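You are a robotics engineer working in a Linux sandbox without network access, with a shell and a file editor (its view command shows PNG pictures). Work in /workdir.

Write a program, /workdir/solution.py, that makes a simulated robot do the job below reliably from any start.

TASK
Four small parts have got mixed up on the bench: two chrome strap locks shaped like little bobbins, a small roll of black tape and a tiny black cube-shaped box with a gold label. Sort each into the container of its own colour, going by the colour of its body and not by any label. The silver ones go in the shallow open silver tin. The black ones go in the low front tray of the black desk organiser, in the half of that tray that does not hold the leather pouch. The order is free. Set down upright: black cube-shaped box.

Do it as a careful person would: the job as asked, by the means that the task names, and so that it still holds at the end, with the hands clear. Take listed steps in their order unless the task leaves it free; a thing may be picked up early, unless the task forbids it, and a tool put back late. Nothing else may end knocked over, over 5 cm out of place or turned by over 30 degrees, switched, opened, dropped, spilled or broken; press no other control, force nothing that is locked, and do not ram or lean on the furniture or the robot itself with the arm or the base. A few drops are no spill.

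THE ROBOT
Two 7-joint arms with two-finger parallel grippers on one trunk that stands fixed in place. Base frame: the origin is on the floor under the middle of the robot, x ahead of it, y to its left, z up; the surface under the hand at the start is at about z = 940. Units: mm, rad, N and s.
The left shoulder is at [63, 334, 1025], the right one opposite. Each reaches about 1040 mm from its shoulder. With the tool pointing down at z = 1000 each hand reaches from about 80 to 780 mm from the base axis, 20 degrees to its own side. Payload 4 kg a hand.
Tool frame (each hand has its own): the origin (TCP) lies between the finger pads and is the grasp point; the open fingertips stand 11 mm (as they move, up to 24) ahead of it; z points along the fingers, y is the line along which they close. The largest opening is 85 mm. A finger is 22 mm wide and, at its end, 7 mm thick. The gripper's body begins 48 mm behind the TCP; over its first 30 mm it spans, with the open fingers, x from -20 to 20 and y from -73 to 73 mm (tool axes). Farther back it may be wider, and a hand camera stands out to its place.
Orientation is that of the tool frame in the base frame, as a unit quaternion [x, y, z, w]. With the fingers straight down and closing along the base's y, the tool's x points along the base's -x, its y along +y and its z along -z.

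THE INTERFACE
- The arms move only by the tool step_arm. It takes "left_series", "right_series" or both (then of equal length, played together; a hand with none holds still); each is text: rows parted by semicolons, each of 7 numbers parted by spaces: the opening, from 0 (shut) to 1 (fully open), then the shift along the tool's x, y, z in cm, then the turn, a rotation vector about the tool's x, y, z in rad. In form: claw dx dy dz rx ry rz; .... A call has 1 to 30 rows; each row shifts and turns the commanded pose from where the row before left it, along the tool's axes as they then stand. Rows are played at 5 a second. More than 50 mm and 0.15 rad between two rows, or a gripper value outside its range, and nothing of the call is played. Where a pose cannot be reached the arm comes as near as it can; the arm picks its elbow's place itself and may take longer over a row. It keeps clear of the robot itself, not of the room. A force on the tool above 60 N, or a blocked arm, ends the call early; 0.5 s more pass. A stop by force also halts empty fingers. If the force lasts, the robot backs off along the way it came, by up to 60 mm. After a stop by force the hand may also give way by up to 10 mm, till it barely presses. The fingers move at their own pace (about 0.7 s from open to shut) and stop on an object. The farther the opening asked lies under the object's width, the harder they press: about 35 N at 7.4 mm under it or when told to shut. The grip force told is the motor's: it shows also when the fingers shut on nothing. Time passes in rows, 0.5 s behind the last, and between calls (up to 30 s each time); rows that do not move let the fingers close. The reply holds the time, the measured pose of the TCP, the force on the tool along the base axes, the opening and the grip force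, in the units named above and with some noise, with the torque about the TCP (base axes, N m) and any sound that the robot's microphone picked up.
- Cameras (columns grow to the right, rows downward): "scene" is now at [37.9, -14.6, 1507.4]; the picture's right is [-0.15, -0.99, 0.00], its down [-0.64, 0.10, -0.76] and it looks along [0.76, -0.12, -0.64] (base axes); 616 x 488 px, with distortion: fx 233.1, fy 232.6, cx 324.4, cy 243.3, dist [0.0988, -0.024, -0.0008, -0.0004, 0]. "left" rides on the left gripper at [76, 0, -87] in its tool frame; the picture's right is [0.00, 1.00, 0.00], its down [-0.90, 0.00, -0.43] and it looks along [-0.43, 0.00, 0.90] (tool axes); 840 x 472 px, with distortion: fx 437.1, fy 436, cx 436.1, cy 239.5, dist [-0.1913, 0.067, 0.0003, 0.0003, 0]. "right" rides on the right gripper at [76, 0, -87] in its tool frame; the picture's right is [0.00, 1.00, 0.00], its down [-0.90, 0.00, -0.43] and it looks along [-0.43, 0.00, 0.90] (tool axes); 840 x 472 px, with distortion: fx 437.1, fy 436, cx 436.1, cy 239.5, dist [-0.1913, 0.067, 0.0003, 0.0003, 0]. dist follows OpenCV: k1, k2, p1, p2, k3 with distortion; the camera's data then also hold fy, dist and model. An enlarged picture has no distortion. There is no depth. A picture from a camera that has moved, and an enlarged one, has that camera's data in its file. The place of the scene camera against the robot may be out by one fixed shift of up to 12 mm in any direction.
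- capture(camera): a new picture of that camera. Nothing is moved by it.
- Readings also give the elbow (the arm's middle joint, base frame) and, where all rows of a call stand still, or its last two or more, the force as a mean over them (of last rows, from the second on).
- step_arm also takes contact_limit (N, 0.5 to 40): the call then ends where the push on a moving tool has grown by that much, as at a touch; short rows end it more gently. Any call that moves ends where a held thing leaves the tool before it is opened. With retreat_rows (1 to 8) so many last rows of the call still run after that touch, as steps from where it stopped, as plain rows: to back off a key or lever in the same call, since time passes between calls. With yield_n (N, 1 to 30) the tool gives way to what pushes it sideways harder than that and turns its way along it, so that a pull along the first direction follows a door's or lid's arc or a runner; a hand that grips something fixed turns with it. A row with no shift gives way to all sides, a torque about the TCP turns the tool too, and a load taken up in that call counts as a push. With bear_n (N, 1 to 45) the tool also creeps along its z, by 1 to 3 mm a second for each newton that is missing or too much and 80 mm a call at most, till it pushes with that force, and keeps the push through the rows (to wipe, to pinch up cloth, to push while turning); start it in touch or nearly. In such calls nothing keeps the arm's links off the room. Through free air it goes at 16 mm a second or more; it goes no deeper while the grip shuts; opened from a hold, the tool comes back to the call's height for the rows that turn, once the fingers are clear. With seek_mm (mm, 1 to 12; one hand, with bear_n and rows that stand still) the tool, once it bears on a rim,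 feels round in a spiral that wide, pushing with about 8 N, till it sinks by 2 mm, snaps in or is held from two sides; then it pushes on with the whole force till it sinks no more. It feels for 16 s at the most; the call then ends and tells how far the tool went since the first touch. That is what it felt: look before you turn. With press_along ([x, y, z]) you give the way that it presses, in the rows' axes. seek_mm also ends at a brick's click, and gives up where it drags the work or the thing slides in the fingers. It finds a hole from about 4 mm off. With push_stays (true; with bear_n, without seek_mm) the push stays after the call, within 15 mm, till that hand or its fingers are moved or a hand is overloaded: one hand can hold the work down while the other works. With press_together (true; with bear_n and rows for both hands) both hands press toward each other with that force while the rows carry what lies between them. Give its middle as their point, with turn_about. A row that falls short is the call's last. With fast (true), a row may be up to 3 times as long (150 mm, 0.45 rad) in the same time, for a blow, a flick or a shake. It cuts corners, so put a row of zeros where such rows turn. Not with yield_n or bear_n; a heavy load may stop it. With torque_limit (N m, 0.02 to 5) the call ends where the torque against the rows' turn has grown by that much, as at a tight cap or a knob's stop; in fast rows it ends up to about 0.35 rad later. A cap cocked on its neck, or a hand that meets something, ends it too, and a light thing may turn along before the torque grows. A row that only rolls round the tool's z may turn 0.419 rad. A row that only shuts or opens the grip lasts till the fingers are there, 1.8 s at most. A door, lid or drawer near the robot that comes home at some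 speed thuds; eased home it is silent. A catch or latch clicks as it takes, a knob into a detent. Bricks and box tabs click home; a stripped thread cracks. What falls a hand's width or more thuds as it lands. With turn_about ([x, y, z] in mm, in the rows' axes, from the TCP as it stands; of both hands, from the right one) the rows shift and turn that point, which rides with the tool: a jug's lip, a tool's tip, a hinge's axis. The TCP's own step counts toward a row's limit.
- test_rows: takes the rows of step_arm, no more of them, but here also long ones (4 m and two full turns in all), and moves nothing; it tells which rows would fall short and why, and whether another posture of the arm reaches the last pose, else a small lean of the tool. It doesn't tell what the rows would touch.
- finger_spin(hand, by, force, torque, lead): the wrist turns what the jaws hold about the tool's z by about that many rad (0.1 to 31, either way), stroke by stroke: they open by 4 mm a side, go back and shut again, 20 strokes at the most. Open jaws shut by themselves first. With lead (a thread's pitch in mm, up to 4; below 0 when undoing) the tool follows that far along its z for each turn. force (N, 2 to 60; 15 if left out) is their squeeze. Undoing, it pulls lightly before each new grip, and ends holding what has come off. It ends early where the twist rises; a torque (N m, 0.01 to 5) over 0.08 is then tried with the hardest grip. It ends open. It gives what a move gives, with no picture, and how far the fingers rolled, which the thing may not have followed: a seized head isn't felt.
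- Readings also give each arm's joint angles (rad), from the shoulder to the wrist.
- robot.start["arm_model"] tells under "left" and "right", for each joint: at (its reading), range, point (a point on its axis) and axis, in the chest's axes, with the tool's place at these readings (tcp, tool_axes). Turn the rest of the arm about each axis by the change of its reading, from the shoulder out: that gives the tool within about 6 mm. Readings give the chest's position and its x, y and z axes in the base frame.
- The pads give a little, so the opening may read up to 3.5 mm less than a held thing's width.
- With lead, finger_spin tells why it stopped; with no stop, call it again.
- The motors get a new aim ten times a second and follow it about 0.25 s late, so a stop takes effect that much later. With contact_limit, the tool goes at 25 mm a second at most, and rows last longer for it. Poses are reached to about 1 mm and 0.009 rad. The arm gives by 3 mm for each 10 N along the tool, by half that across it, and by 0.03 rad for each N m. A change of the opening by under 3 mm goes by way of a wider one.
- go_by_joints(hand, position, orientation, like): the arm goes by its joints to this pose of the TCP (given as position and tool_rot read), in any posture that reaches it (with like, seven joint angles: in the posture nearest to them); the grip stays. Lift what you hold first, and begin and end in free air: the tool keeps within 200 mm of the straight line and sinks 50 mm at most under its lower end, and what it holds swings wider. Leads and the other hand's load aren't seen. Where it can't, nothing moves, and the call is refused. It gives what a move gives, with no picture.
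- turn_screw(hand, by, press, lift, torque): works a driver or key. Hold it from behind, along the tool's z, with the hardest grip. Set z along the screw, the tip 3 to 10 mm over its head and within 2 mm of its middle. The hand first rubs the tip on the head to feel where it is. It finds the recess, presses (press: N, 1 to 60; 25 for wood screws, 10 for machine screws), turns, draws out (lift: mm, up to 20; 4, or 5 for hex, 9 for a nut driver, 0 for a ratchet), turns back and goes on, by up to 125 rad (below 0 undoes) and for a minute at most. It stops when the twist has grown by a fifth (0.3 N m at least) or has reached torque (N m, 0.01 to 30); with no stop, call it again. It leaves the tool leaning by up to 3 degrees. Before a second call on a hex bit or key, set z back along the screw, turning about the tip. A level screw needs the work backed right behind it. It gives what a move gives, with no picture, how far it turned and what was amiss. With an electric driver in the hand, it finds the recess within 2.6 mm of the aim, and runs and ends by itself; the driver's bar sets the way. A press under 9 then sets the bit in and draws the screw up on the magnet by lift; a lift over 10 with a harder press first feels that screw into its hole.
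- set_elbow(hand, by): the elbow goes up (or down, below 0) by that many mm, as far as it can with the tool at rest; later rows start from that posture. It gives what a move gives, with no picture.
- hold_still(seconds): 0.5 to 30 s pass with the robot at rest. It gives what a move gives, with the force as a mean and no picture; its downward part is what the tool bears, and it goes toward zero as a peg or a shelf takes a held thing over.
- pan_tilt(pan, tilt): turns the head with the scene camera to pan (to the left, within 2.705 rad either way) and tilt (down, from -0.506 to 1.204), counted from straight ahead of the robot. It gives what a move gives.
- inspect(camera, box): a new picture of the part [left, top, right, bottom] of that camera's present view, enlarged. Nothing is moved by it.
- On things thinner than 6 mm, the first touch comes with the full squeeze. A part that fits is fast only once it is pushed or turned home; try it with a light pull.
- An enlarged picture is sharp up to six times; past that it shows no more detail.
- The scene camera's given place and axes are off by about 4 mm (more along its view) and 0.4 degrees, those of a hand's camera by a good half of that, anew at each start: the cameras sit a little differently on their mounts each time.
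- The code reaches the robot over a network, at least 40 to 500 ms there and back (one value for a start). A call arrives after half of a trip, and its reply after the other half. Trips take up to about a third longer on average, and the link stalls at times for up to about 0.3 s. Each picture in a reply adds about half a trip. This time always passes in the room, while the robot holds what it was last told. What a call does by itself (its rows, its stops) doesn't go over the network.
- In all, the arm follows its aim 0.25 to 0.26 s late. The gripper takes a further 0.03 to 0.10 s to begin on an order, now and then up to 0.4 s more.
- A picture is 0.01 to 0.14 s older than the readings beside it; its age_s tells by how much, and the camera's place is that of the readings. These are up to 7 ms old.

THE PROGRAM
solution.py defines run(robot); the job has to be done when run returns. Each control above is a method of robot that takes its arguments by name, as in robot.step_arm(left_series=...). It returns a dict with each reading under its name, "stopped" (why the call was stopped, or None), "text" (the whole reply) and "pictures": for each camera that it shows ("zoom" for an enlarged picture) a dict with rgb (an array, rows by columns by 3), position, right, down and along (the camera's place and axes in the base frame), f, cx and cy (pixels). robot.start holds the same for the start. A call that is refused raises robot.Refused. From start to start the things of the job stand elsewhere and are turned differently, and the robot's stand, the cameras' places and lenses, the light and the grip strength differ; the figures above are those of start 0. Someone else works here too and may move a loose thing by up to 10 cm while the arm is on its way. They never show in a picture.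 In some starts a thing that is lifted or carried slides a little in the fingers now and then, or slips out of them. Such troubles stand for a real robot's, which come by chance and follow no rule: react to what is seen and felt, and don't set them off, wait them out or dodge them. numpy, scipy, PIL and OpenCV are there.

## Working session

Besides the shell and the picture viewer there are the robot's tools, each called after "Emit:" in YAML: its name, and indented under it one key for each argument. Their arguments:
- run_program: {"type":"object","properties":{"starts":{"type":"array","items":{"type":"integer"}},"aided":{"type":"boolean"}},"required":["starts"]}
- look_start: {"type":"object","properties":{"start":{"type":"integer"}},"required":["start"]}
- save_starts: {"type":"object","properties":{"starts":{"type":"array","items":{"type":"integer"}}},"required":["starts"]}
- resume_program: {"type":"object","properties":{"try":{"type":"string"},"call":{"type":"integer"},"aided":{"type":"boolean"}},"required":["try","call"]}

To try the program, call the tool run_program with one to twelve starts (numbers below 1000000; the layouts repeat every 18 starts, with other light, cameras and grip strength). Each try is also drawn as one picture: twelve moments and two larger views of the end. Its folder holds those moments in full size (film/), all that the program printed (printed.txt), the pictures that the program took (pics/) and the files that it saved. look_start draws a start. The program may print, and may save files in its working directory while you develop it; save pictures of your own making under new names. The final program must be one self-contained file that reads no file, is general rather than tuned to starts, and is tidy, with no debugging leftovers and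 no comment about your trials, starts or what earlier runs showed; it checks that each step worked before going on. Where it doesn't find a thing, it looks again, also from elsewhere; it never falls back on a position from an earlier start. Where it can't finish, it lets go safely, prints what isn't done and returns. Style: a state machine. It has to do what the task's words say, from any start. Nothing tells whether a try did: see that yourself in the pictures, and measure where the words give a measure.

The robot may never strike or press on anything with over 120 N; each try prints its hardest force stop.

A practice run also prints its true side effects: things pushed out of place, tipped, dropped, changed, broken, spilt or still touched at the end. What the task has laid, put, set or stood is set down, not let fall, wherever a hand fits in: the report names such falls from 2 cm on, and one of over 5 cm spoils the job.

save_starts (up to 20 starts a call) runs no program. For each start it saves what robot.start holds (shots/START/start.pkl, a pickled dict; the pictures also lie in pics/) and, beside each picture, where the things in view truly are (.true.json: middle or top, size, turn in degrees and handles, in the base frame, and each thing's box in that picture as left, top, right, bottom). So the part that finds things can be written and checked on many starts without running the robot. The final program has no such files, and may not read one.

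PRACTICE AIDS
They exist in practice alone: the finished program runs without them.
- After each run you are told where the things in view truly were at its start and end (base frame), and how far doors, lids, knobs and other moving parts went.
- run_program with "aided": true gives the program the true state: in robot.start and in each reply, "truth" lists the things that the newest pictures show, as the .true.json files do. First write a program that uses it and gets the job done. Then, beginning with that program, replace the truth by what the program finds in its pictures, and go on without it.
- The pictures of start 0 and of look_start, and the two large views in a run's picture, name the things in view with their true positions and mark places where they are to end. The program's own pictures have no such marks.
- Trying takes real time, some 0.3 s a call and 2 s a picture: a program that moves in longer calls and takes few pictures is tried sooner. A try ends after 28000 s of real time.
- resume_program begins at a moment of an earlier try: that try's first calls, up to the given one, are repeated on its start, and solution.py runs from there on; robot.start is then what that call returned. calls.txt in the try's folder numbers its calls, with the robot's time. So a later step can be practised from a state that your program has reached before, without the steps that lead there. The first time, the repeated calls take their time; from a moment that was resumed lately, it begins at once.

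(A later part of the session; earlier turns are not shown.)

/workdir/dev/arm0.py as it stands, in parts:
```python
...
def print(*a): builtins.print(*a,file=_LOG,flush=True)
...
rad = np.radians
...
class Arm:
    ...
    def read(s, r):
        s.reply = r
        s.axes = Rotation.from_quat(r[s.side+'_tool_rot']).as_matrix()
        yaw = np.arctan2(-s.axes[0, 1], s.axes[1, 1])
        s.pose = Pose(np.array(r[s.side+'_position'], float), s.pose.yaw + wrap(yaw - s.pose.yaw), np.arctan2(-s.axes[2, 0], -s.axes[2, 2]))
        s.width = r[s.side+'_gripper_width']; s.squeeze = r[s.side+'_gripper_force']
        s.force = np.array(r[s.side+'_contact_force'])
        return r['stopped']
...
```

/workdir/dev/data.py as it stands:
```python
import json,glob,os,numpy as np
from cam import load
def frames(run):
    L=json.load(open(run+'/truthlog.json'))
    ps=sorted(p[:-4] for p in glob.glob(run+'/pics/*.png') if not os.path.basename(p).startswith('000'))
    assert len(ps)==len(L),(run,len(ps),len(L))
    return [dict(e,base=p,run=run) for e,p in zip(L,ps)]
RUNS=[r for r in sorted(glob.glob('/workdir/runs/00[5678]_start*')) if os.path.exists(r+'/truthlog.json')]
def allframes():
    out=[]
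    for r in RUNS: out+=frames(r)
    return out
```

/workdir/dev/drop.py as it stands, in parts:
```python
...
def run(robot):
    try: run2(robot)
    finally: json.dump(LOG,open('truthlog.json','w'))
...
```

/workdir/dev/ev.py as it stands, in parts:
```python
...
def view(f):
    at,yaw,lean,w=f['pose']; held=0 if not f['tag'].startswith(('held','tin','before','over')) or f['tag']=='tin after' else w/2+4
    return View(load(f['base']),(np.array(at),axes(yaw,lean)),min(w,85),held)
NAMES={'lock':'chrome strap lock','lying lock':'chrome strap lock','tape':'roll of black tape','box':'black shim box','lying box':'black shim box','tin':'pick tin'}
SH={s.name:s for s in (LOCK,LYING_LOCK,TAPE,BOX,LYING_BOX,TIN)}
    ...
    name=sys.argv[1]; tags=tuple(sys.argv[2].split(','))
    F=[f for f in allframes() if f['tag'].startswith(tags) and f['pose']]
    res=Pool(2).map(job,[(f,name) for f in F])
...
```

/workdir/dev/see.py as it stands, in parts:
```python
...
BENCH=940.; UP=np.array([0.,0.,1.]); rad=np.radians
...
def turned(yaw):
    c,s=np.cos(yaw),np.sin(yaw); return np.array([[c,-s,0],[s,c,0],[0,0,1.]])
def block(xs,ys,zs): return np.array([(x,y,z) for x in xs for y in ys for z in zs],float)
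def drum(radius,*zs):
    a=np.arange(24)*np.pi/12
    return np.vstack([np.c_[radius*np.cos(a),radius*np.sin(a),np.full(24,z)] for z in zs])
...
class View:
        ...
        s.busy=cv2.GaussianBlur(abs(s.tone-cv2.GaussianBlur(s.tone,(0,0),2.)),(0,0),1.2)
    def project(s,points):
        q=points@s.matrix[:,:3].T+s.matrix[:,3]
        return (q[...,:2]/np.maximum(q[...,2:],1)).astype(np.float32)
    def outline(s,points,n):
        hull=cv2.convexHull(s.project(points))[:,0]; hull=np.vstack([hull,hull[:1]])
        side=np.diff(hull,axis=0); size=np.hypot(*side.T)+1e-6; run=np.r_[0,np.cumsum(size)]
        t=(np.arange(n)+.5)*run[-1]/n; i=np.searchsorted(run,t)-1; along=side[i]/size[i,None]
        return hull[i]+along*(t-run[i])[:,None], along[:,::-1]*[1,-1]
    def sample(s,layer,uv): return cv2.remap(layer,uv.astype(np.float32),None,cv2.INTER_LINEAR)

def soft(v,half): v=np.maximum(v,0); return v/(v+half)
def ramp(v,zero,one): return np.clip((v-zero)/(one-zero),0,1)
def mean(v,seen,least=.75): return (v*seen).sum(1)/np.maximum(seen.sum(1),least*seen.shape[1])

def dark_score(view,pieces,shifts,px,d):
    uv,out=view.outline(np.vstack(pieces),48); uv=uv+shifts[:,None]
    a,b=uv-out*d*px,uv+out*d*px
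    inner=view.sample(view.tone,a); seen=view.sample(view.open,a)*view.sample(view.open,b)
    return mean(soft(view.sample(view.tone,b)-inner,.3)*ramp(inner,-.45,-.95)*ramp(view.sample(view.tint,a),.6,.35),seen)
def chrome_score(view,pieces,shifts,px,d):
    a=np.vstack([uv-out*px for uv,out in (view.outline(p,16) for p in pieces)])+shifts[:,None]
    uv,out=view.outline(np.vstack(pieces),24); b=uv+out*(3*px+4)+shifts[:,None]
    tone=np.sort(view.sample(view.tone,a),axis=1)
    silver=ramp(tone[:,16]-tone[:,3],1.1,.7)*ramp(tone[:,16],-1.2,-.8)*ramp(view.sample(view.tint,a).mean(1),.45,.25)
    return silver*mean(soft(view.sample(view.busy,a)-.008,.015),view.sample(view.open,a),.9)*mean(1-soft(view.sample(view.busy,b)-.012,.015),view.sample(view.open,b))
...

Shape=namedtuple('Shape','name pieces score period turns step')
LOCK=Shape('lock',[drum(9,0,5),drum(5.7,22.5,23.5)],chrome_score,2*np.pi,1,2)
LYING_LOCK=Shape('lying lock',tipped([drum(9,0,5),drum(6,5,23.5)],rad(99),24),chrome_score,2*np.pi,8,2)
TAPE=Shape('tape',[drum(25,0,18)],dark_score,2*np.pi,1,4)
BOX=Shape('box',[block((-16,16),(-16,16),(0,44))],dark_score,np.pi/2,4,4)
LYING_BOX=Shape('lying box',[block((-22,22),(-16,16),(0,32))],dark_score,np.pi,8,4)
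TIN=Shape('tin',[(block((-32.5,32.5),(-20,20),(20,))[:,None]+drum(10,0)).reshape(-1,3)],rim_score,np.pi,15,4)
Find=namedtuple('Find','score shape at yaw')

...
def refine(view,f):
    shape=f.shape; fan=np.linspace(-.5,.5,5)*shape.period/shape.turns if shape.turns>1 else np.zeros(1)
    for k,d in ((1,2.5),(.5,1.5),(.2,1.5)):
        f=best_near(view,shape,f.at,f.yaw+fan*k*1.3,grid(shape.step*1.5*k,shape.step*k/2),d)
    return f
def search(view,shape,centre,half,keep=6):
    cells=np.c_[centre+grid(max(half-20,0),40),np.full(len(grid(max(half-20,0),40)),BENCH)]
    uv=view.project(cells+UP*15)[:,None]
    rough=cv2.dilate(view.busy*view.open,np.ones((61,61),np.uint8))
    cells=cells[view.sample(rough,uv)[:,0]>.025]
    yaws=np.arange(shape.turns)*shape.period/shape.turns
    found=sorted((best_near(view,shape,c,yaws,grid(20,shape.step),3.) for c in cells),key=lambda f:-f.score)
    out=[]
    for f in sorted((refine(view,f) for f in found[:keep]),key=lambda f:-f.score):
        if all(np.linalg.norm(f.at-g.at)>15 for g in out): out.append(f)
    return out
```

View /tmp/b.png

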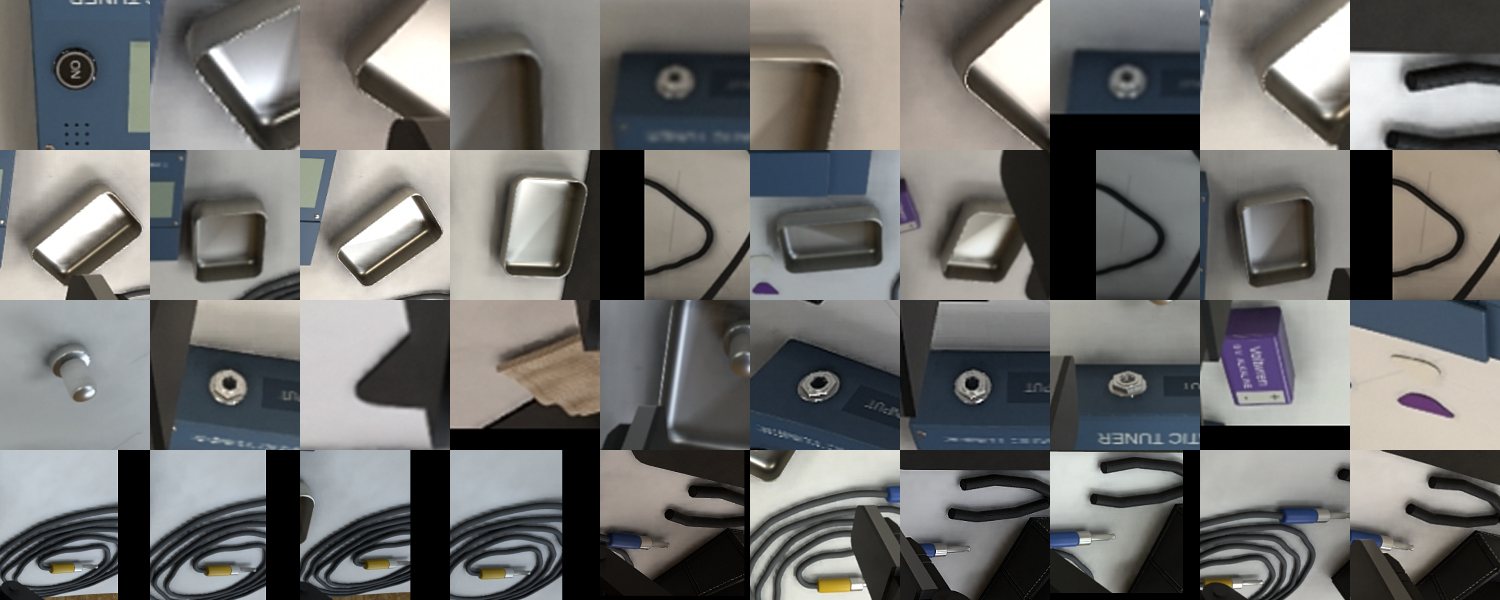

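```bash
cd /workdir/dev && python3 - <<'EOF'
s=open('see.py').read()
a=s.index("def chrome_score"); b=s.index("Shape=namedtuple")
s=s[:a]+'''def plain(view,uv,out,px):
    a,b=uv+out*(2*px+3),uv+out*(6*px+3)
    ta,tb=view.sample(view.tone,a),view.sample(view.tone,b)
    good=ramp(np.minimum(ta,tb),-1.1,-.7)*ramp(abs(ta-tb),.45,.2)*ramp(view.sample(view.tint,a),.3,.15)*ramp(view.sample(view.busy,b),.05,.02)
    return mean(good,view.sample(view.open,a)*view.sample(view.open,b),.4)
def aligned(view,uv,out,blur):
    e=view.sample(view.edges(round(blur)),uv)
    return e[...,0]*(out[:,0]**2-out[:,1]**2)+e[...,1]*2*out[:,0]*out[:,1]
def chrome_score(view,pieces,shifts,px,d):
    uv,out=map(np.vstack,zip(*(view.outline(p,16) for p in pieces))); uv=uv+shifts[:,None]
    a=uv-out*px
    tone=np.sort(view.sample(view.tone,a),axis=1)
    silver=ramp(tone[:,16]-tone[:,3],1.1,.7)*ramp(tone[:,16],-1.2,-.8)*ramp(view.sample(view.tint,a).mean(1),.45,.25)
    edge=mean(aligned(view,uv,out,d*px/3),view.sample(view.open,uv),.9)
    uv,out=view.outline(np.vstack(pieces),24)
    return silver*edge*ramp(plain(view,uv+shifts[:,None],out,px),.2,.8)
def rim_score(view,pieces,shifts,px,d):
    uv,out=view.outline(pieces[0],48); uv=uv+shifts[:,None]
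    a,b=uv-out*d*px,uv+out*d*px
    inner=view.sample(view.tone,a); step=view.sample(view.tone,b)-inner; seen=view.sample(view.open,a)*view.sample(view.open,b)
    edge=np.maximum(aligned(view,uv,out,d*px/3),0)**2*(.6+.4*step/(abs(step)+.1))
    edge=mean(edge*ramp(inner,-1.9,-1.5)*ramp(view.sample(view.tint,a),.5,.3),seen,.6)
    uv,out=view.outline(np.vstack(pieces),24)
    return edge*ramp(plain(view,uv+shifts[:,None],out,px),.2,.6)

'''+s[b:]
s=s.replace("    def project(s","""        s.cache={}
    def edges(s,blur):
        if blur not in s.cache:
            gx,gy=(cv2.Sobel(s.tone,-1,*k,scale=1/8) for k in ((1,0),(0,1)))
            t=cv2.GaussianBlur(np.dstack([gx*gx-gy*gy,2*gx*gy,gx*gx+gy*gy]),(0,0),max(blur,.7))
            s.cache[blur]=t[...,:2]/(t[...,2:]+.015**2)
        return s.cache[blur]
    def project(s""")
s=s.replace("[(block((-32.5,32.5),(-20,20),(20,))[:,None]+drum(10,0)).reshape(-1,3)]","[(block((-32.5,32.5),(-20,20),(z,))[:,None]+drum(10,0)).reshape(-1,3) for z in (20,0)]")
open('see.py','w').write(s)
s=open('ev.py').read()
s=s.replace("if f['tag'].startswith(tags) and f['pose']]","if f['tag'].startswith(tags) and f['pose'] and not (f['run'][-10:] in ('006_start3','006_start4','006_start7') and 'left' in f['base'] and 'org' not in f['tag'])]")
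open('ev.py','w').write(s)
EOF
cat > evall.sh <<'EOF'
python3 ev.py lock survey | sed -E 's/, [-0-9.]+\)/)/g; s/^.*start/s/;s/\/pics//' | head -26| tr '\n' ' '; echo; cp /tmp/a.png /tmp/l.png;  python3 ev.py tin survey | sed -E 's/^.00._start/s/' | head -26| tr '\n' ' '; cp /tmp/a.png /tmp/t.png; echo
python3 ev.py lock "hover chrome,near chrome" | head -6;  cp /tmp/a.png /tmp/x.png;  python3 ev.py tin "tin after"| head -4; python3 ev.py tin "tin"| head -6
python3 -c "
from PIL import Image; import numpy as np
Image.fromarray(np.vstack([np.array(Image.open('/tmp/%s.png'%k))[:150] for k in 'ltxa'])).save('/tmp/b.png')"
EOF
sed -i 's/s\/^.\*start\/s\/;//' evall.sh; bash evall.sh
```

```text
time 0.27 /005_start0 [(0.52, 2.1), (0.47, 2.8)] /006_start1 [(0.58, 4.1), (0.48, 2.5)] /006_start2 [(0.62, 2.5), (0.58, 2.8)] /006_start3 [(0.58, 4.8), (0.57, 4.1)] /006_start4 [(0.66, 1.9), (0.64, 3.9)] /006_start5 [(0.61, 2.5), (0.66, 2.7)] /006_start6 [(0.6, 5.1), (0.57, 4.2)] /006_start7 [(0.6, 3.4), (0.64, 0.0)] /006_start8 [(0.62, 0.3), (0.49, 1.2)] /006_start9 [(0.62, 1.0), (0.52, 1.2)] 007_start10 [(0.55, 3.7), (0.62, 2.2)] 007_start11 [(0.55, 4.7), (0.45, 1.6)] 007_start12 [(0.54, 2.9), (0.6, 2.5)] 007_start13 [(0.52, 0.8), (0.58, 1.8)] 007_start14 [(0.62, 2.1), (0.39, 5.0)] 007_start15 [(0.58, 3.2), (0.6, 7.0)] 007_start16 [(0.58, 2.0), (0.57, 0.4)] 007_start17 [(0.57, 2.2), (0.61, 1.5)] 007_start21 [(0.57, 2.6), (0.63, 2.6)] 007_start22 [(0.61, 5.1), (0.64, 3.0)] FALSE 0.44 007_start13/007_right [700. -41. 940.] FALSE 0.42 007_start11/012_right [ 853. -248.  940.] FALSE 0.42 005_start0/011_right [ 850. -247.  940.] FALSE 0.41 007_start14/011_right [ 852. -249.  940.] FALSE 0.41 006_start3/009_right [ 848. -300.  940.] 
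time 1.78 s0 [(0.58, 8.7, 3.0)] s1 [(0.67, 3.1, 0.0)] s2 [(0.66, 0.6, 1.0)] s3 [(0.62, 4.3, 1.0)] s4 [(0.62, 3.0, 1.0)] s5 [(0.65, 1.0, 2.0)] s6 [(0.64, 6.5, -2.0)] s7 [(0.59, 5.5, 0.0)] s8 [(0.58, 1.0, -1.0)] s9 [(0.6, 0.9, -1.0)] 007_start10 [(0.66, 4.7, 1.0)] 007_start11 [(0.64, 2.9, 0.0)] 007_start12 [(0.63, 0.8, 0.0)] 007_start13 [(0.6, 0.7, 0.0)] 007_start14 [(0.61, 2.4, 1.0)] 007_start15 [(0.79, 5.2, 2.0)] 007_start16 [(0.68, 3.0, -2.0)] 007_start17 [(0.62, 2.8, 0.0)] 007_start21 [(0.65, 2.9, 0.0)] 007_start22 [(0.62, 10.2, -1.0)] FALSE 0.72 006_start3/pics/005_right [ 586. -222.  940.] FALSE 0.7 006_start2/pics/004_right [ 592. -218.  940.] FALSE 0.69 006_start7/pics/005_right [ 588. -219.  940.] FALSE 0.65 005_start0/pics/004_right [ 590. -168.  940.] FALSE 0.65 006_start7/pics/005_right [ 589. -251.  940.] 
time 0.16
n 68 scores [0.   0.4  0.44 0.45 0.45 0.47 0.5  0.5  0.5  0.5  0.5  0.51] 0.57 err [7.2 6.7 5.  4.1 3.9 3.4 3.3 3.3] 1.75 yaw [176. 176. 171. 171. 168. 163.]
FALSE 0.58 007_start16/pics/037_right [ 381. -244.  940.]
FALSE 0.51 007_start15/pics/016_right [707. -28. 940.]
FALSE 0.5 007_start14/pics/034_right [119. 175. 940.]
FALSE 0.5 007_start16/pics/037_right [773. -15. 940.]
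time 0.95
n 39 scores [0.   0.52 0.56 0.58 0.58 0.59 0.6  0.6  0.62 0.62 0.63 0.63] 0.65 err [5.9 5.4 5.3 5.  5.  4.5 4.4 4.2] 2.8 yaw [3. 3. 2. 1. 1. 1.]
FALSE 0.62 006_start6/pics/047_right [819.  19. 940.]
FALSE 0.61 007_start12/pics/031_right [821.  16. 940.]
time 1.02
n 98 scores [0.   0.   0.   0.   0.   0.   0.   0.   0.   0.   0.42 0.46] 0.635 err [10.1  9.4  8.6  6.3  6.   5.9  5.5  5.4] 2.5 yaw [89.  3.  3.  3.  3.  2.]
FALSE 0.66 007_start16/pics/050_right [831. -14. 940.]
FALSE 0.63 006_start2/pics/023_right [778. -57. 940.]
FALSE 0.62 006_start6/pics/047_right [819.  19. 940.]
FALSE 0.61 007_start12/pics/031_right [821.  16. 940.]
```

View /tmp/b.png

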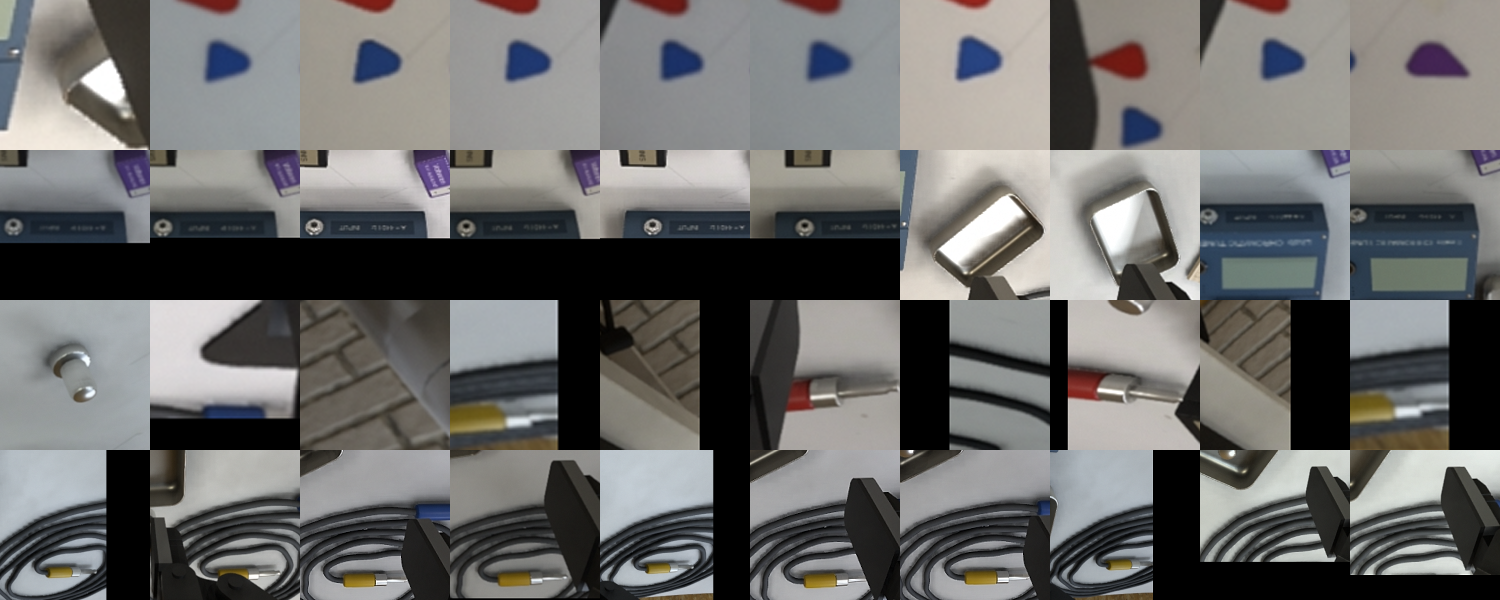

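```bash
cd /workdir/dev && python3 - <<'EOF'
s=open('see.py').read()
a=s.index("def chrome_score"); b=s.index("Shape=namedtuple")
s=s[:a]+'''def all_round(v,seen,least,n=8):
    """Mean over the sectors of an outline that is low unless all sectors in view agree."""
    v,seen=(a.reshape(len(a),n,-1).mean(2) for a in (v*seen,seen))
    worst=1-np.sqrt(mean((1-v/(seen+1e-3))**2,seen,.01))
    return worst*ramp(seen.mean(1),least-.25,least)
def chrome_score(view,pieces,shifts,px,d):
    uv,out=map(np.vstack,zip(*(view.outline(p,16) for p in pieces))); uv=uv+shifts[:,None]
    a=uv-out*px
    tone=np.sort(view.sample(view.tone,a),axis=1); tint=np.sort(view.sample(view.tint,a),axis=1)
    silver=ramp(tone[:,16]-tone[:,3],1.1,.7)*ramp(tone[:,16],-1.2,-.8)*ramp(tint[:,-5],.7,.45)
    edge=all_round(.5*aligned(view,uv,out,d*px/3)+.5*soft(view.sample(view.busy,a)-.008,.015),view.sample(view.open,uv),.9)
    uv,out=view.outline(np.vstack(pieces),24)
    return silver*edge*ramp(plain(view,uv+shifts[:,None],out,px),.2,.8)
def rim_score(view,pieces,shifts,px,d):
    uv=view.project(pieces[0]); out=(np.roll(uv,1,0)-np.roll(uv,-1,0))[:,::-1]*[1,-1]; out/=np.hypot(*out.T)[:,None]
    uv=uv+shifts[:,None]
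    a,b=uv-out*d*px,uv+out*d*px
    inner=view.sample(view.tone,a); step=view.sample(view.tone,b)-inner; seen=view.sample(view.open,a)*view.sample(view.open,b)
    edge=np.maximum(aligned(view,uv,out,d*px/3),0)**2*(.7+.3*step/(abs(step)+.1))
    edge=all_round(edge*ramp(inner,-2.1,-1.7)*ramp(view.sample(view.tint,a),.6,.4),seen,.65)
    mid=uv.mean(1,keepdims=True); floor=mid+(uv-mid)*.5; tone=view.sample(view.tone,floor)
    smooth=mean(ramp(abs(tone-np.roll(tone,1,1)),.2,.08),view.sample(view.open,floor),.1)
    return edge*ramp(smooth,.3,.7)

def rounded(hx,hy,r,z,n=48):
    hull=cv2.convexHull((block((r-hx,hx-r),(r-hy,hy-r),(0,))[:,None]+drum(r,0)).reshape(-1,3)[:,:2].astype(np.float32))[:,0]
    hull=np.vstack([hull,hull[:1]]); run=np.r_[0,np.cumsum(np.hypot(*np.diff(hull,axis=0).T))]; t=np.arange(n)*run[-1]/n
    return np.c_[np.interp(t,run,hull[:,0]),np.interp(t,run,hull[:,1]),np.full(n,z)]
'''+s[b:]
s=s.replace("[(block((-32.5,32.5),(-20,20),(z,))[:,None]+drum(10,0)).reshape(-1,3) for z in (20,0)]","[rounded(42,29.5,10,z) for z in (20,0)]")
s=s.replace("cells=cells[view.sample(rough,uv)[:,0]>.025]","cells=cells[(view.sample(rough,uv)[:,0]>.025)&(np.hypot(*(cells-view.eye)[:,:2].T)<1.6*(view.eye[2]-BENCH))]")
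open('see.py','w').write(s)
EOF
python3 -c "
from ev import *
f=[f for f in frames('/workdir/runs/007_start13') if f['tag']=='survey2'][0]; v=view(f)
uv=v.project(TIN.pieces[0]+[600,-100,940]); out=(np.roll(uv,1,0)-np.roll(uv,-1,0))[:,::-1]*[1,-1]; print('outward',((uv-uv.mean(0))*out).sum(1).mean())"
bash evall.sh
```

```text
outward 713.2298561073063
time 0.34 /005_start0 [(0.6, 4.0), (0.61, 2.7)] /006_start1 [(0.66, 3.6), (0.61, 2.5)] /006_start2 [(0.7, 2.5), (0.65, 2.3)] /006_start3 [(0.64, 4.9), (0.65, 3.9)] /006_start4 [(0.69, 3.8), (0.71, 1.9)] /006_start5 [(0.69, 2.5), (0.71, 2.7)] /006_start6 [(0.66, 5.2), (0.67, 4.0)] /006_start7 [(0.73, 0.4), (0.66, 2.2)] /006_start8 [(0.68, 0.4), (0.6, 1.2)] /006_start9 [(0.68, 1.1), (0.63, 1.4)] 007_start10 [(0.66, 2.8), (0.72, 2.2)] 007_start11 [(0.61, 3.0), (0.59, 1.4)] 007_start12 [(0.62, 2.1), (0.66, 1.5)] 007_start13 [(0.65, 0.7), (0.64, 2.0)] 007_start14 [(0.67, 2.1), (0.5, 1.0)] 007_start15 [(0.63, 3.9), (0.62, 4.3)] 007_start16 [(0.64, 2.0), (0.65, 0.4)] 007_start17 [(0.66, 2.2), (0.69, 1.3)] 007_start21 [(0.66, 2.6), (0.72, 2.5)] 007_start22 [(0.66, 5.1), (0.7, 3.1)] FALSE 0.5 007_start13/007_right [703. -42. 940.] FALSE 0.48 007_start22/007_right [ 658. -137.  940.] FALSE 0.45 007_start21/009_right [ 531. -352.  940.] FALSE 0.44 007_start15/009_right [ 574. -356.  940.] FALSE 0.43 006_start4/007_right [ 477. -356.  940.] 
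time 1.82 s0 [(0.6, 3.1, 0.0)] s1 [(0.68, 2.8, -2.0)] s2 [(0.68, 2.5, -1.0)] s3 [(0.65, 4.1, -1.0)] s4 [(0.68, 3.5, 1.0)] s5 [(0.64, 1.6, -1.0)] s6 [(0.71, 4.5, -1.0)] s7 [(0.58, 3.3, -2.0)] s8 [(0.62, 0.4, 0.0)] s9 [(0.67, 2.4, 0.0)] 007_start10 [(0.57, 1.5, -1.0)] 007_start11 [(0.73, 2.4, 0.0)] 007_start12 [(0.63, 1.4, -1.0)] 007_start13 [(0.69, 1.7, -2.0)] 007_start14 [(0.63, 2.1, 1.0)] 007_start15 [(0.85, 3.9, 1.0)] 007_start16 [(0.66, 3.4, -4.0)] 007_start17 [(0.69, 1.4, 0.0)] 007_start21 [(0.67, 2.0, 1.0)] 007_start22 [(0.66, 5.1, 0.0)] FALSE 0.65 007_start13/pics/009_right [679. -13. 940.] FALSE 0.6 006_start7/pics/012_right [864. -15. 940.] FALSE 0.6 006_start6/pics/009_right [707. -71. 940.] FALSE 0.58 006_start3/pics/011_right [865. -15. 940.] FALSE 0.57 007_start10/pics/011_right [694.  -8. 940.] 
time 0.13
n 68 scores [0.   0.47 0.5  0.53 0.56 0.56 0.56 0.57 0.57 0.58 0.59 0.59] 0.635 err [7.2 5.4 4.8 4.4 3.7 3.5 3.4 3.4] 1.8 yaw [176. 176. 176. 171. 171. 168.]
FALSE 0.57 007_start16/pics/037_right [ 382. -244.  940.]
FALSE 0.43 006_start4/pics/014_right [ 483. -164.  940.]
FALSE 0.43 007_start22/pics/014_right [ 481. -164.  940.]
FALSE 0.43 007_start17/pics/020_right [ 526. -299.  940.]
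time 0.84
n 39 scores [0.5  0.53 0.56 0.57 0.57 0.57 0.62 0.62 0.63 0.63 0.63 0.64] 0.69 err [4.5 4.3 3.8 3.6 3.5 3.4 3.3 3.3] 2.2 yaw [6. 6. 3. 2. 2. 2.]
FALSE 0.45 007_start22/pics/031_right [783. -26. 940.]
FALSE 0.43 006_start6/pics/029_right [856.  15. 940.]
time 0.59
n 98 scores [0.   0.   0.   0.   0.   0.   0.   0.   0.   0.   0.   0.33] 0.65 err [10.9  9.8  9.2  8.6  8.5  7.9  7.5  6.4] 2.25 yaw [7. 6. 6. 4. 4. 3.]
FALSE 0.46 006_start1/pics/047_right [ 555. -243.  940.]
FALSE 0.45 007_start22/pics/031_right [783. -26. 940.]
FALSE 0.44 007_start22/pics/025_right [ 640. -230.  940.]
FALSE 0.43 006_start2/pics/023_right [ 682. -135.  940.]
```

View /tmp/b.png

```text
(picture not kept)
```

```bash
cd /workdir/dev && python3 - <<'EOF'
s=open('see.py').read()
s=s.replace("    return edge*ramp(smooth,.3,.7)\n","""    uv,out=view.outline(np.vstack(pieces),32); uv=uv+shifts[:,None]
    a,b=uv-out*d*px,uv+out*d*px
    darker=mean(soft(view.sample(view.tone,b)-view.sample(view.tone,a),.1),view.sample(view.open,a)*view.sample(view.open,b),.4)
    return (.6*edge+.4*darker)*ramp(smooth,.3,.7)*ramp(edge,.15,.45)*(.75+.25*plain(view,uv,out,px))
""").replace("seen,.65)","seen,.55)")
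s=s.replace("<1.6*(view.eye[2]-BENCH)","<1.6*(view.eye[2]-BENCH)+100")
open('see.py','w').write(s)
EOF
python3 ev.py tin survey | sed -E 's/^.00._start/s/' | head -28| tr '\n' ' '; echo; python3 ev.py tin "tin after"| head -4; python3 ev.py tin "tin near"| head -4;  python3 ev.py tin "tin"| head -6
python3 - <<'EOF'
from ev import *
from PIL import Image
ims=[]
for r in ('006_start2','007_start11','007_start16'):
  for f in frames('/workdir/runs/'+r):
    if f['tag'] in('org_far','org_near','tray final') :
        v=view(f); im=np.clip(255*(v.rgb/255)**.55,0,255).astype(np.uint8).copy()
        t=[t for t in f['truth'] if 'tray' in t['name']] or [t for g in frames(f['run']) for t in g['truth'] if 'tray' in t['name']]
        c=np.array(t[0]['top'])+[-36,83,-4]
        for B in (block((0,67),(-158,158),(0,50)),):
            for p in v.project(c+B): cv2.circle(im,tuple(p.astype(int).tolist()),4,(255,0,0),1)
        ims.append(cv2.resize(im,None,fx=.52,fy=.52,interpolation=cv2.INTER_AREA))
Image.fromarray(np.vstack([np.hstack(ims[i:i+3]) for i in (0,3,6)])).save('/tmp/b.png')
EOF
```

```text
time 3.25 s0 [(0.57, 3.9, 1.0)] s1 [(0.65, 4.8, 0.0)] s2 [(0.64, 2.9, -1.0)] s3 [(0.65, 6.2, -1.0)] s4 [(0.71, 5.4, 0.0)] s5 [(0.62, 4.2, -1.0)] s6 [(0.69, 6.1, -1.0)] s7 [(0.64, 4.0, 1.0)] s8 [(0.61, 1.6, -1.0)] s9 [(0.65, 2.4, 0.0)] 007_start10 [(0.73, 3.0, 1.0)] 007_start11 [(0.68, 3.4, 0.0)] 007_start12 [(0.6, 1.6, 0.0)] 007_start13 [(0.73, 1.9, -1.0)] 007_start14 [(0.62, 4.5, 1.0)] 007_start15 [(0.64, 3.6, -2.0)] 007_start16 [(0.62, 3.0, -1.0)] 007_start17 [(0.71, 2.8, -1.0)] 007_start21 [(0.66, 3.2, 0.0)] 007_start22 [(0.68, 5.1, -1.0)] FALSE 0.59 007_start13/pics/009_right [679. -14. 940.] FALSE 0.53 006_start7/pics/005_right [ 587. -220.  940.] FALSE 0.52 006_start2/pics/004_right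 [ 590. -219.  940.] FALSE 0.51 006_start6/pics/007_right [699. -76. 940.] FALSE 0.51 005_start0/pics/004_right [ 589. -168.  940.] FALSE 0.51 007_start15/pics/007_right [ 654. -221.  940.] FALSE 0.5 006_start3/pics/005_right [ 585. -223.  940.] 
time 1.59
n 39 scores [0.52 0.55 0.56 0.56 0.57 0.59 0.59 0.6  0.6  0.6  0.6  0.6 ] 0.64 err [6.3 5.3 4.7 4.6 4.5 4.4 4.4 4.3] 3.6 yaw [6. 6. 4. 4. 3. 3.]
FALSE 0.44 007_start16/pics/032_right [904.  27. 940.]
FALSE 0.4 006_start6/pics/029_right [856.  15. 940.]
time 0.85
n 19 scores [0.   0.   0.   0.48 0.5  0.5  0.54 0.54 0.55 0.61 0.63 0.63] 0.61 err [6.  4.9 4.5 4.3 4.3 4.1 4.  3.9] 3.6 yaw [6. 5. 4. 1. 1. 1.]
FALSE 0.43 007_start10/pics/047_right [638.  94. 940.]
FALSE 0.43 007_start13/pics/047_right [634.  92. 940.]
time 1.23
n 98 scores [0.   0.   0.   0.   0.   0.   0.   0.   0.45 0.48 0.48 0.49] 0.62 err [10.4  7.8  6.8  6.7  6.3  6.3  6.   5.3] 3.25 yaw [6. 6. 6. 6. 5. 5.]
FALSE 0.5 006_start2/pics/041_right [635.  -4. 940.]
FALSE 0.44 007_start16/pics/032_right [904.  27. 940.]
FALSE 0.43 007_start10/pics/047_right [638.  94. 940.]
FALSE 0.43 007_start13/pics/047_right [634.  92. 940.]
```

View /tmp/b.png

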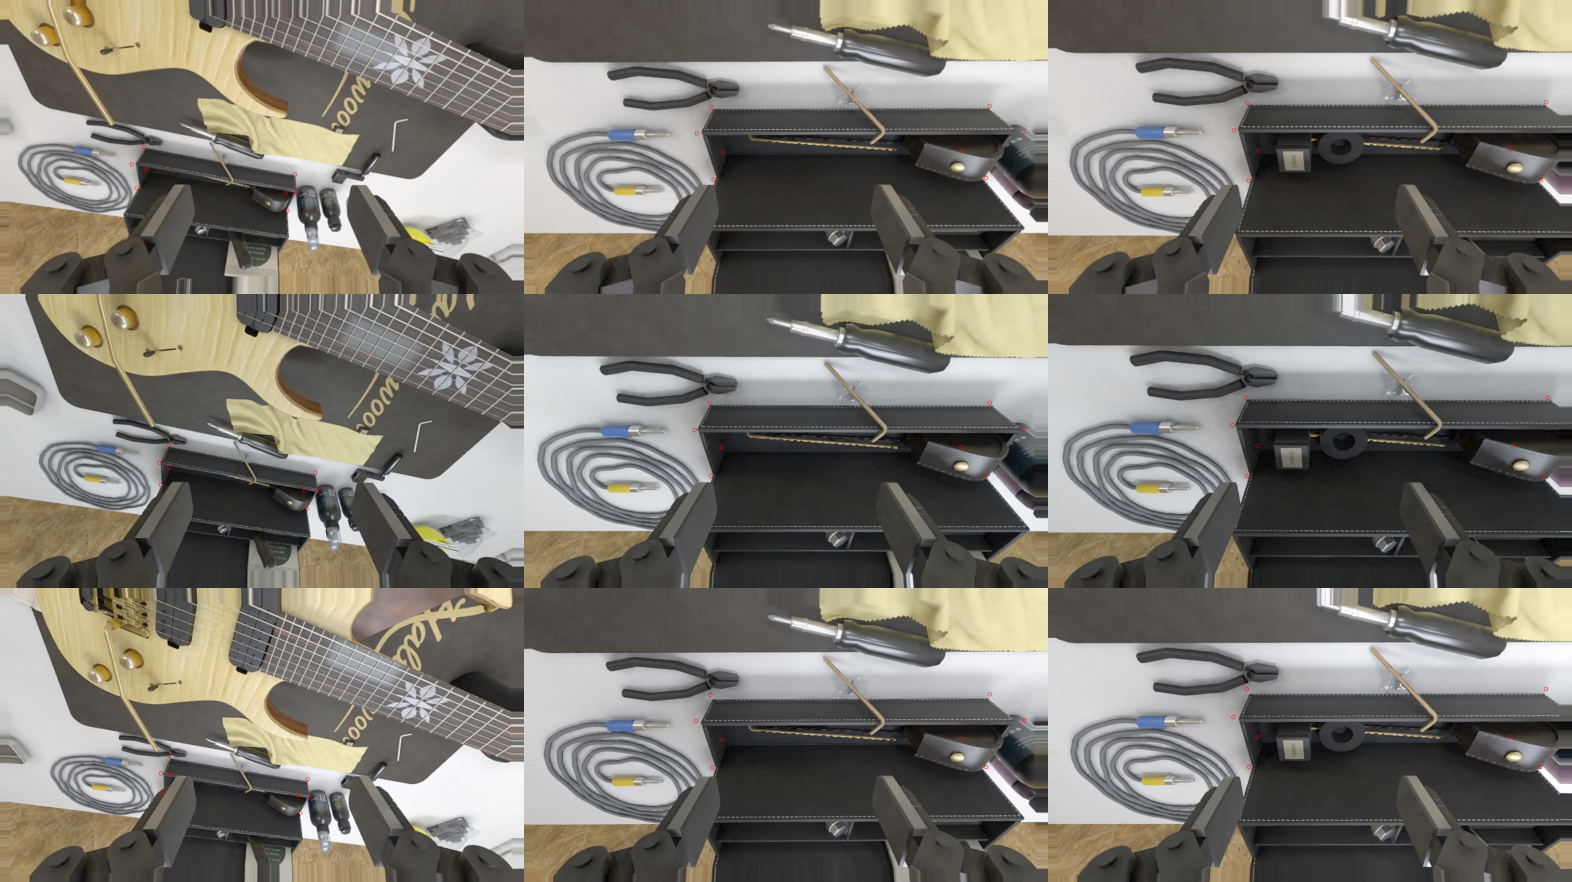

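```bash
cd /workdir/dev && python3 - <<'EOF'
s=open('see.py').read()
s=s.replace("def dark_score(view,pieces,shifts,px,d):\n    uv,out=view.outline(np.vstack(pieces),48)","def dark_score(view,pieces,shifts,px,d,n=48):\n    uv,out=view.outline(np.vstack(pieces),n)")
open('see.py','w').write(s)
EOF
cat > cal.py <<'EOF'
from ev import *
from functools import partial
F=allframes()
def tray(f): return np.array([t for g in frames(f['run']) for t in g['truth'] if 'tray' in t['name']][0]['top'])
O=[(view(f),tray(f)) for f in F if f['tag']=='org_near']
for hw in (153,154,155,156,157):
    sh=Shape('org',[block((0,64),(-hw,hw),(0,49))],partial(dark_score,n=120),rad(20),5,4)
    R=[(refine(v,Find(0,sh,t+[-33,83,-4],0.)),t) for v,t in O]
    E=np.array([[f.score,*(f.at-t)[:2],np.degrees(f.yaw)] for f,t in R]); print('org',hw,E.mean(0).round(3),E.std(0).round(2))
del O
T=[(view(f),[t for t in f['truth'] if t['name']=='pick tin'][0]) for f in F if f['tag'] in('tin after','survey3') and any(t['name']=='pick tin' for t in f['truth'])]
T=[(v,t) for v,t in T if v.sample(v.open,v.project(np.array([[t['centre']]])))[0,0]>0][::2]
for hx,hy,r,inset,z0 in ((42,29.5,10,0,0),(42,29.5,10,0,2),(42,29.5,10,0,4),(42,29.5,8,0,3),(42,29.5,12,0,3),(42.5,30,10,0,3),(41.5,29,10,0,3),(43,30.5,10,0,3)):
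    sh=TIN._replace(pieces=[rounded(hx,hy,r,20),rounded(hx-inset,hy-inset,r,z0)])
    R=[(refine(v,Find(0,sh,np.array(t['centre'])-[0,0,10],rad(t['yaw']))),t) for v,t in T]
    E=np.array([[f.score,*(f.at-t['centre'])[:2],np.degrees(f.yaw)-t['yaw']] for f,t in R]); print('tin',hx,hy,r,inset,z0,E.mean(0).round(3),E.std(0).round(2),len(E))
del T
for name,tags,shapes in (('roll of black tape',('hover roll','near roll'),[TAPE._replace(pieces=[drum(r,0,18)]) for r in (24.5,25,25.5)]),('black shim box',('hover black','near black'),[BOX._replace(pieces=[block((-h,h),(-h,h),(0,z))]) for h,z in ((16,44),(16.5,44),(16,43),(16.5,43))]),('chrome strap lock',('hover chrome','near chrome'),[LOCK._replace(pieces=[drum(a,z0,b),drum(c,d,d+1)]) for a,z0,b,c,d in ((9,0,5,5.7,22.5),(9,1,6,5.7,22.5),(8.5,1,6,5.7,22.5),(9,1,6,5.2,23),(9,1,6,5.7,21.5),(9,2,7,5.7,22.5))])):
    T=[(view(f),min([t for t in f['truth'] if t['name']==name],key=lambda t:np.linalg.norm(np.subtract(t['centre'],f['pose'][0])))) for f in F if f['tag'].startswith(tags) and '007' in f['run']]
    for sh in shapes:
        R=[(refine(v,Find(0,sh,np.r_[t['centre'][:2],940],rad(t['yaw']))),t) for v,t in T]
        E=np.array([[f.score,*(f.at-t['centre'])[:2]] for f,t in R]); print(name,E.mean(0).round(3),E.std(0).round(2),len(E))
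EOF
python3 cal.py
```

```text
org 153 [ 4.8700e-01 -3.4344e+01  8.0522e+01  7.2000e-02] [0.01 2.33 2.18 0.42]
org 154 [  0.493 -34.344  81.367   0.123] [0.01 2.19 2.31 0.25]
org 155 [ 4.9800e-01 -3.4389e+01  8.2200e+01  5.8000e-02] [0.01 2.35 2.32 0.24]
org 156 [ 4.9700e-01 -3.4433e+01  8.2922e+01 -5.8000e-02] [0.01 2.19 2.16 0.31]
org 157 [  0.501 -34.3    83.967  -0.181] [0.01 2.3  1.99 0.31]
tin 42 29.5 10 0 0 [ 0.658 -1.711 -2.267  0.722] [0.06 1.54 1.89 1.64] 27
tin 42 29.5 10 0 2 [ 0.647 -1.815 -2.385  0.607] [0.06 1.75 1.93 1.57] 27
tin 42 29.5 10 0 4 [ 0.632 -2.03  -2.556  0.246] [0.06 1.85 1.98 1.8 ] 27
tin 42 29.5 8 0 3 [ 0.632 -1.844 -2.489  0.318] [0.06 1.81 2.   1.6 ] 27
tin 42 29.5 12 0 3 [ 0.634 -2.015 -2.311  0.679] [0.06 1.96 2.04 1.59] 27
tin 42.5 30 10 0 3 [ 0.624 -2.148 -2.756  0.534] [0.04 1.88 1.96 1.71] 27
tin 41.5 29 10 0 3 [ 0.652 -1.919 -1.948  0.014] [0.07 1.78 2.   1.25] 27
tin 43 30.5 10 0 3 [ 0.613 -2.422 -3.244  0.867] [0.03 1.56 1.52 1.82] 27
roll of black tape [ 0.799 -0.089 -0.211] [0.02 2.67 1.36] 18
roll of black tape [ 0.809 -0.056 -0.189] [0.02 2.61 1.34] 18
roll of black tape [ 0.809  0.022 -0.289] [0.01 2.56 1.38] 18
black shim box [ 0.812  0.6   -0.633] [0.03 2.82 1.58] 18
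black shim box [ 0.76   0.267 -0.633] [0.07 2.76 1.57] 18
black shim box [ 0.814  1.544 -0.567] [0.02 2.76 1.69] 18
black shim box [ 0.785  1.333 -0.556] [0.04 2.74 1.63] 18
chrome strap lock [ 0.609 -0.337 -0.776] [0.1  1.72 1.14] 46
chrome strap lock [ 0.613 -0.348 -0.907] [0.1  1.91 1.27] 46
chrome strap lock [ 0.608 -0.309 -0.811] [0.1  1.74 1.09] 46
chrome strap lock [ 0.634 -0.637 -1.002] [0.1  1.99 1.26] 46
chrome strap lock [ 0.618  0.289 -0.77 ] [0.1  1.79 1.3 ] 46
chrome strap lock [ 0.613 -0.463 -0.902] [0.1  1.97 1.31] 46
```

```bash
cd /workdir/dev && python3 - <<'EOF'
s=open('see.py').read()
s=s.replace("""    a,b=uv-out*d*px,uv+out*d*px
    darker=""","""    a,b=uv-out*4*px,uv+out*9*px
    darker=""").replace("rounded(42,29.5,10,z)","rounded(41.5,29,10,z)").replace("drum(5.7,22.5,23.5)","drum(5.3,22.5,23.5)").replace("drum(9,0,5),drum(5.3","drum(9,.5,5.5),drum(5.3")
s=s.replace("Find=namedtuple","from functools import partial\nTRAY=Shape('tray',[block((0,64),(-156,156),(0,49))],partial(dark_score,n=120),rad(24),6,4)\nFind=namedtuple")
s=s.replace("yaws=np.arange(shape.turns)*shape.period/shape.turns","yaws=(np.arange(shape.turns)-shape.turns//2)*shape.period/shape.turns")
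open('see.py','w').write(s)
EOF
cat > cal2.py <<'EOF'
from ev import *
np.set_printoptions(suppress=True,precision=1)
for r in RUNS:
    if '008' in r or r[-10:] in ('006_start3','006_start4','006_start7'): continue
    fs=frames(r); tray=np.array([t for g in fs for t in g['truth'] if 'tray' in t['name']][0]['top'])+[-34.4,83,-4]
    o=r[-11:]
    for f in fs:
        if f['tag']=='org_far':
            F=search(view(f),TRAY,np.array([750,300]),260,keep=12); o+=f" far {(F[0].at-tray)[:2]} {F[0].score:.2f}/{max([g.score for g in F if np.linalg.norm(g.at-F[0].at)>25]+[0]):.2f}"
        if f['tag']=='org_near': g=refine(view(f),Find(0,TRAY,tray,0.)); o+=f" near {(g.at-tray)[:2]}"
        if f['tag'][-4:] in ('tape',' box') and f['tag'].startswith('near' if '007' in r else 'hover'):
            sh=TAPE if 'tape' in f['tag'] else BOX; t=[t for t in f['truth'] if t['name']==NAMES[sh.name]][0]
            g=refine(view(f),Find(0,sh,np.r_[t['centre'][:2],940],0.)); o+=f" {sh.name} {((g.at-t['centre'])@turned(f['pose'][1]))[:2]} y{np.degrees(f['pose'][1]):.0f}"
    print(o)
EOF
python3 cal2.py;  python3 ev.py tin survey | sed -E 's/^.00._start/s/' | head -26| tr '\n' ' '; echo; python3 ev.py tin "tin"| head -6
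```

```text
/005_start0 far [ 3.4 -1.6] 0.48/0.36 near [ 2.4 -2.4] tape [ 3.  -0.6] y-0 box [ 3.6 -0.6] y-0
/006_start1 far [ 0.8 -1. ] 0.51/0.38 near [0.6 0. ] tape [1.  1.4] y0 box [2.2 1. ] y-0
/006_start2 far [0.6 3.2] 0.48/0.40 near [1. 1.] tape [ 1.4 -0. ] y0 box [1. 0.] y0
/006_start5 far [-3.   0.4] 0.44/0.36
/006_start6 far [-2. -4.] 0.45/0.33 near [-2.   2.6] tape [-2.4  1. ] y-0 box [-2.6  1. ] y-0
/006_start8 far [0. 0.] 0.48/0.35 near [0.6 0.8] tape [1.  0.4] y0 box [1.  0.4] y0
/006_start9 far [4.4 0.4] 0.49/0.38 near [3.6 0.6] tape [3.6 0.6] y-0 box [3.6 1. ] y0
007_start10 far [-2.6 -3.2] 0.44/0.36 near [-1.6  0.4] tape [-2. -0.] y-0 box [-2.  -0.4] y0
007_start11 far [ 2.8 -1.4] 0.49/0.37 near [ 1.2 -0.2] tape [2.6 1.6] y-0 box [4. 1.] y-0
007_start12 far [ 0.8 -2. ] 0.47/0.37
007_start13 far [ 0.  -6.6] 0.45/0.36 near [-1.  -2.6] tape [ 1. -2.] y-0 box [ 2.4 -2.4] y0
007_start14 far [-2.8 -4.4] 0.46/0.37 near [-4.  -0.8] tape [-4. -1.] y0 box [-4. -1.] y0
007_start15 far [ 1.8 -4. ] 0.52/0.37 near [-3.  -2.4] tape [-1.1 -2.5] y-45 box [-2.6 -3. ] y0
007_start16 far [ 7. -1.] 0.47/0.38 near [4. 1.] tape [4.  0.6] y0 box [5. 1.] y0
007_start17 far [ 0.2 -0.8] 0.46/0.37 near [0.4 4.6] tape [0.4 2. ] y0 box [0.6 2. ] y-0
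007_start21 far [-2.  -2.2] 0.53/0.38 near [-1.6 -0.6] tape [-0.6 -1.4] y-45 box [ 0.6 -1.6] y0
007_start22 far [ 1.4 -3.2] 0.52/0.37 near [ 1.  -1.4] tape [ 2.4 -1.6] y0 box [ 3.4 -1.4] y0
time 3.07 s0 [(0.56, 10.8, 2.0)] s1 [(0.69, 5.1, 0.0)] s2 [(0.65, 3.4, -2.0)] s3 [(0.72, 5.0, -1.0)] s4 [(0.75, 5.0, -1.0)] s5 [(0.67, 4.5, 0.0)] s6 [(0.77, 4.5, -2.0)] s7 [(0.63, 4.6, 2.0)] s8 [(0.6, 6.7, 4.0)] s9 [(0.72, 1.4, -2.0)] 007_start10 [(0.76, 4.1, 1.0)] 007_start11 [(0.77, 3.5, 0.0)] 007_start12 [(0.64, 3.3, 1.0)] 007_start13 [(0.76, 2.1, 0.0)] 007_start14 [(0.63, 5.4, 1.0)] 007_start15 [(0.67, 3.7, 0.0)] 007_start16 [(0.62, 3.0, -1.0)] 007_start17 [(0.75, 2.8, 1.0)] 007_start21 [(0.72, 3.1, -1.0)] 007_start22 [(0.76, 5.7, 0.0)] FALSE 0.62 006_start2/pics/004_right [ 593. -219.  940.] FALSE 0.61 006_start7/pics/005_right [ 587. -220.  940.] FALSE 0.6 005_start0/pics/004_right [ 590. -168.  940.] FALSE 0.59 006_start6/pics/007_right [699. -76. 940.] FALSE 0.57 006_start8/pics/007_right [558. -52. 940.] 
time 1.26
n 98 scores [0.   0.   0.   0.   0.   0.   0.   0.   0.44 0.51 0.54 0.55] 0.68 err [10.9 10.2  8.9  7.5  7.2  7.   7.   6.4] 3.05 yaw [12.  8.  4.  2.  2.  2.]
FALSE 0.53 006_start9/pics/022_right [ 551. -217.  940.]
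FALSE 0.47 006_start4/pics/048_right [ 637. -259.  940.]
FALSE 0.47 006_start1/pics/047_right [ 555. -212.  940.]
FALSE 0.45 007_start16/pics/052_right [918.  60. 940.]
```

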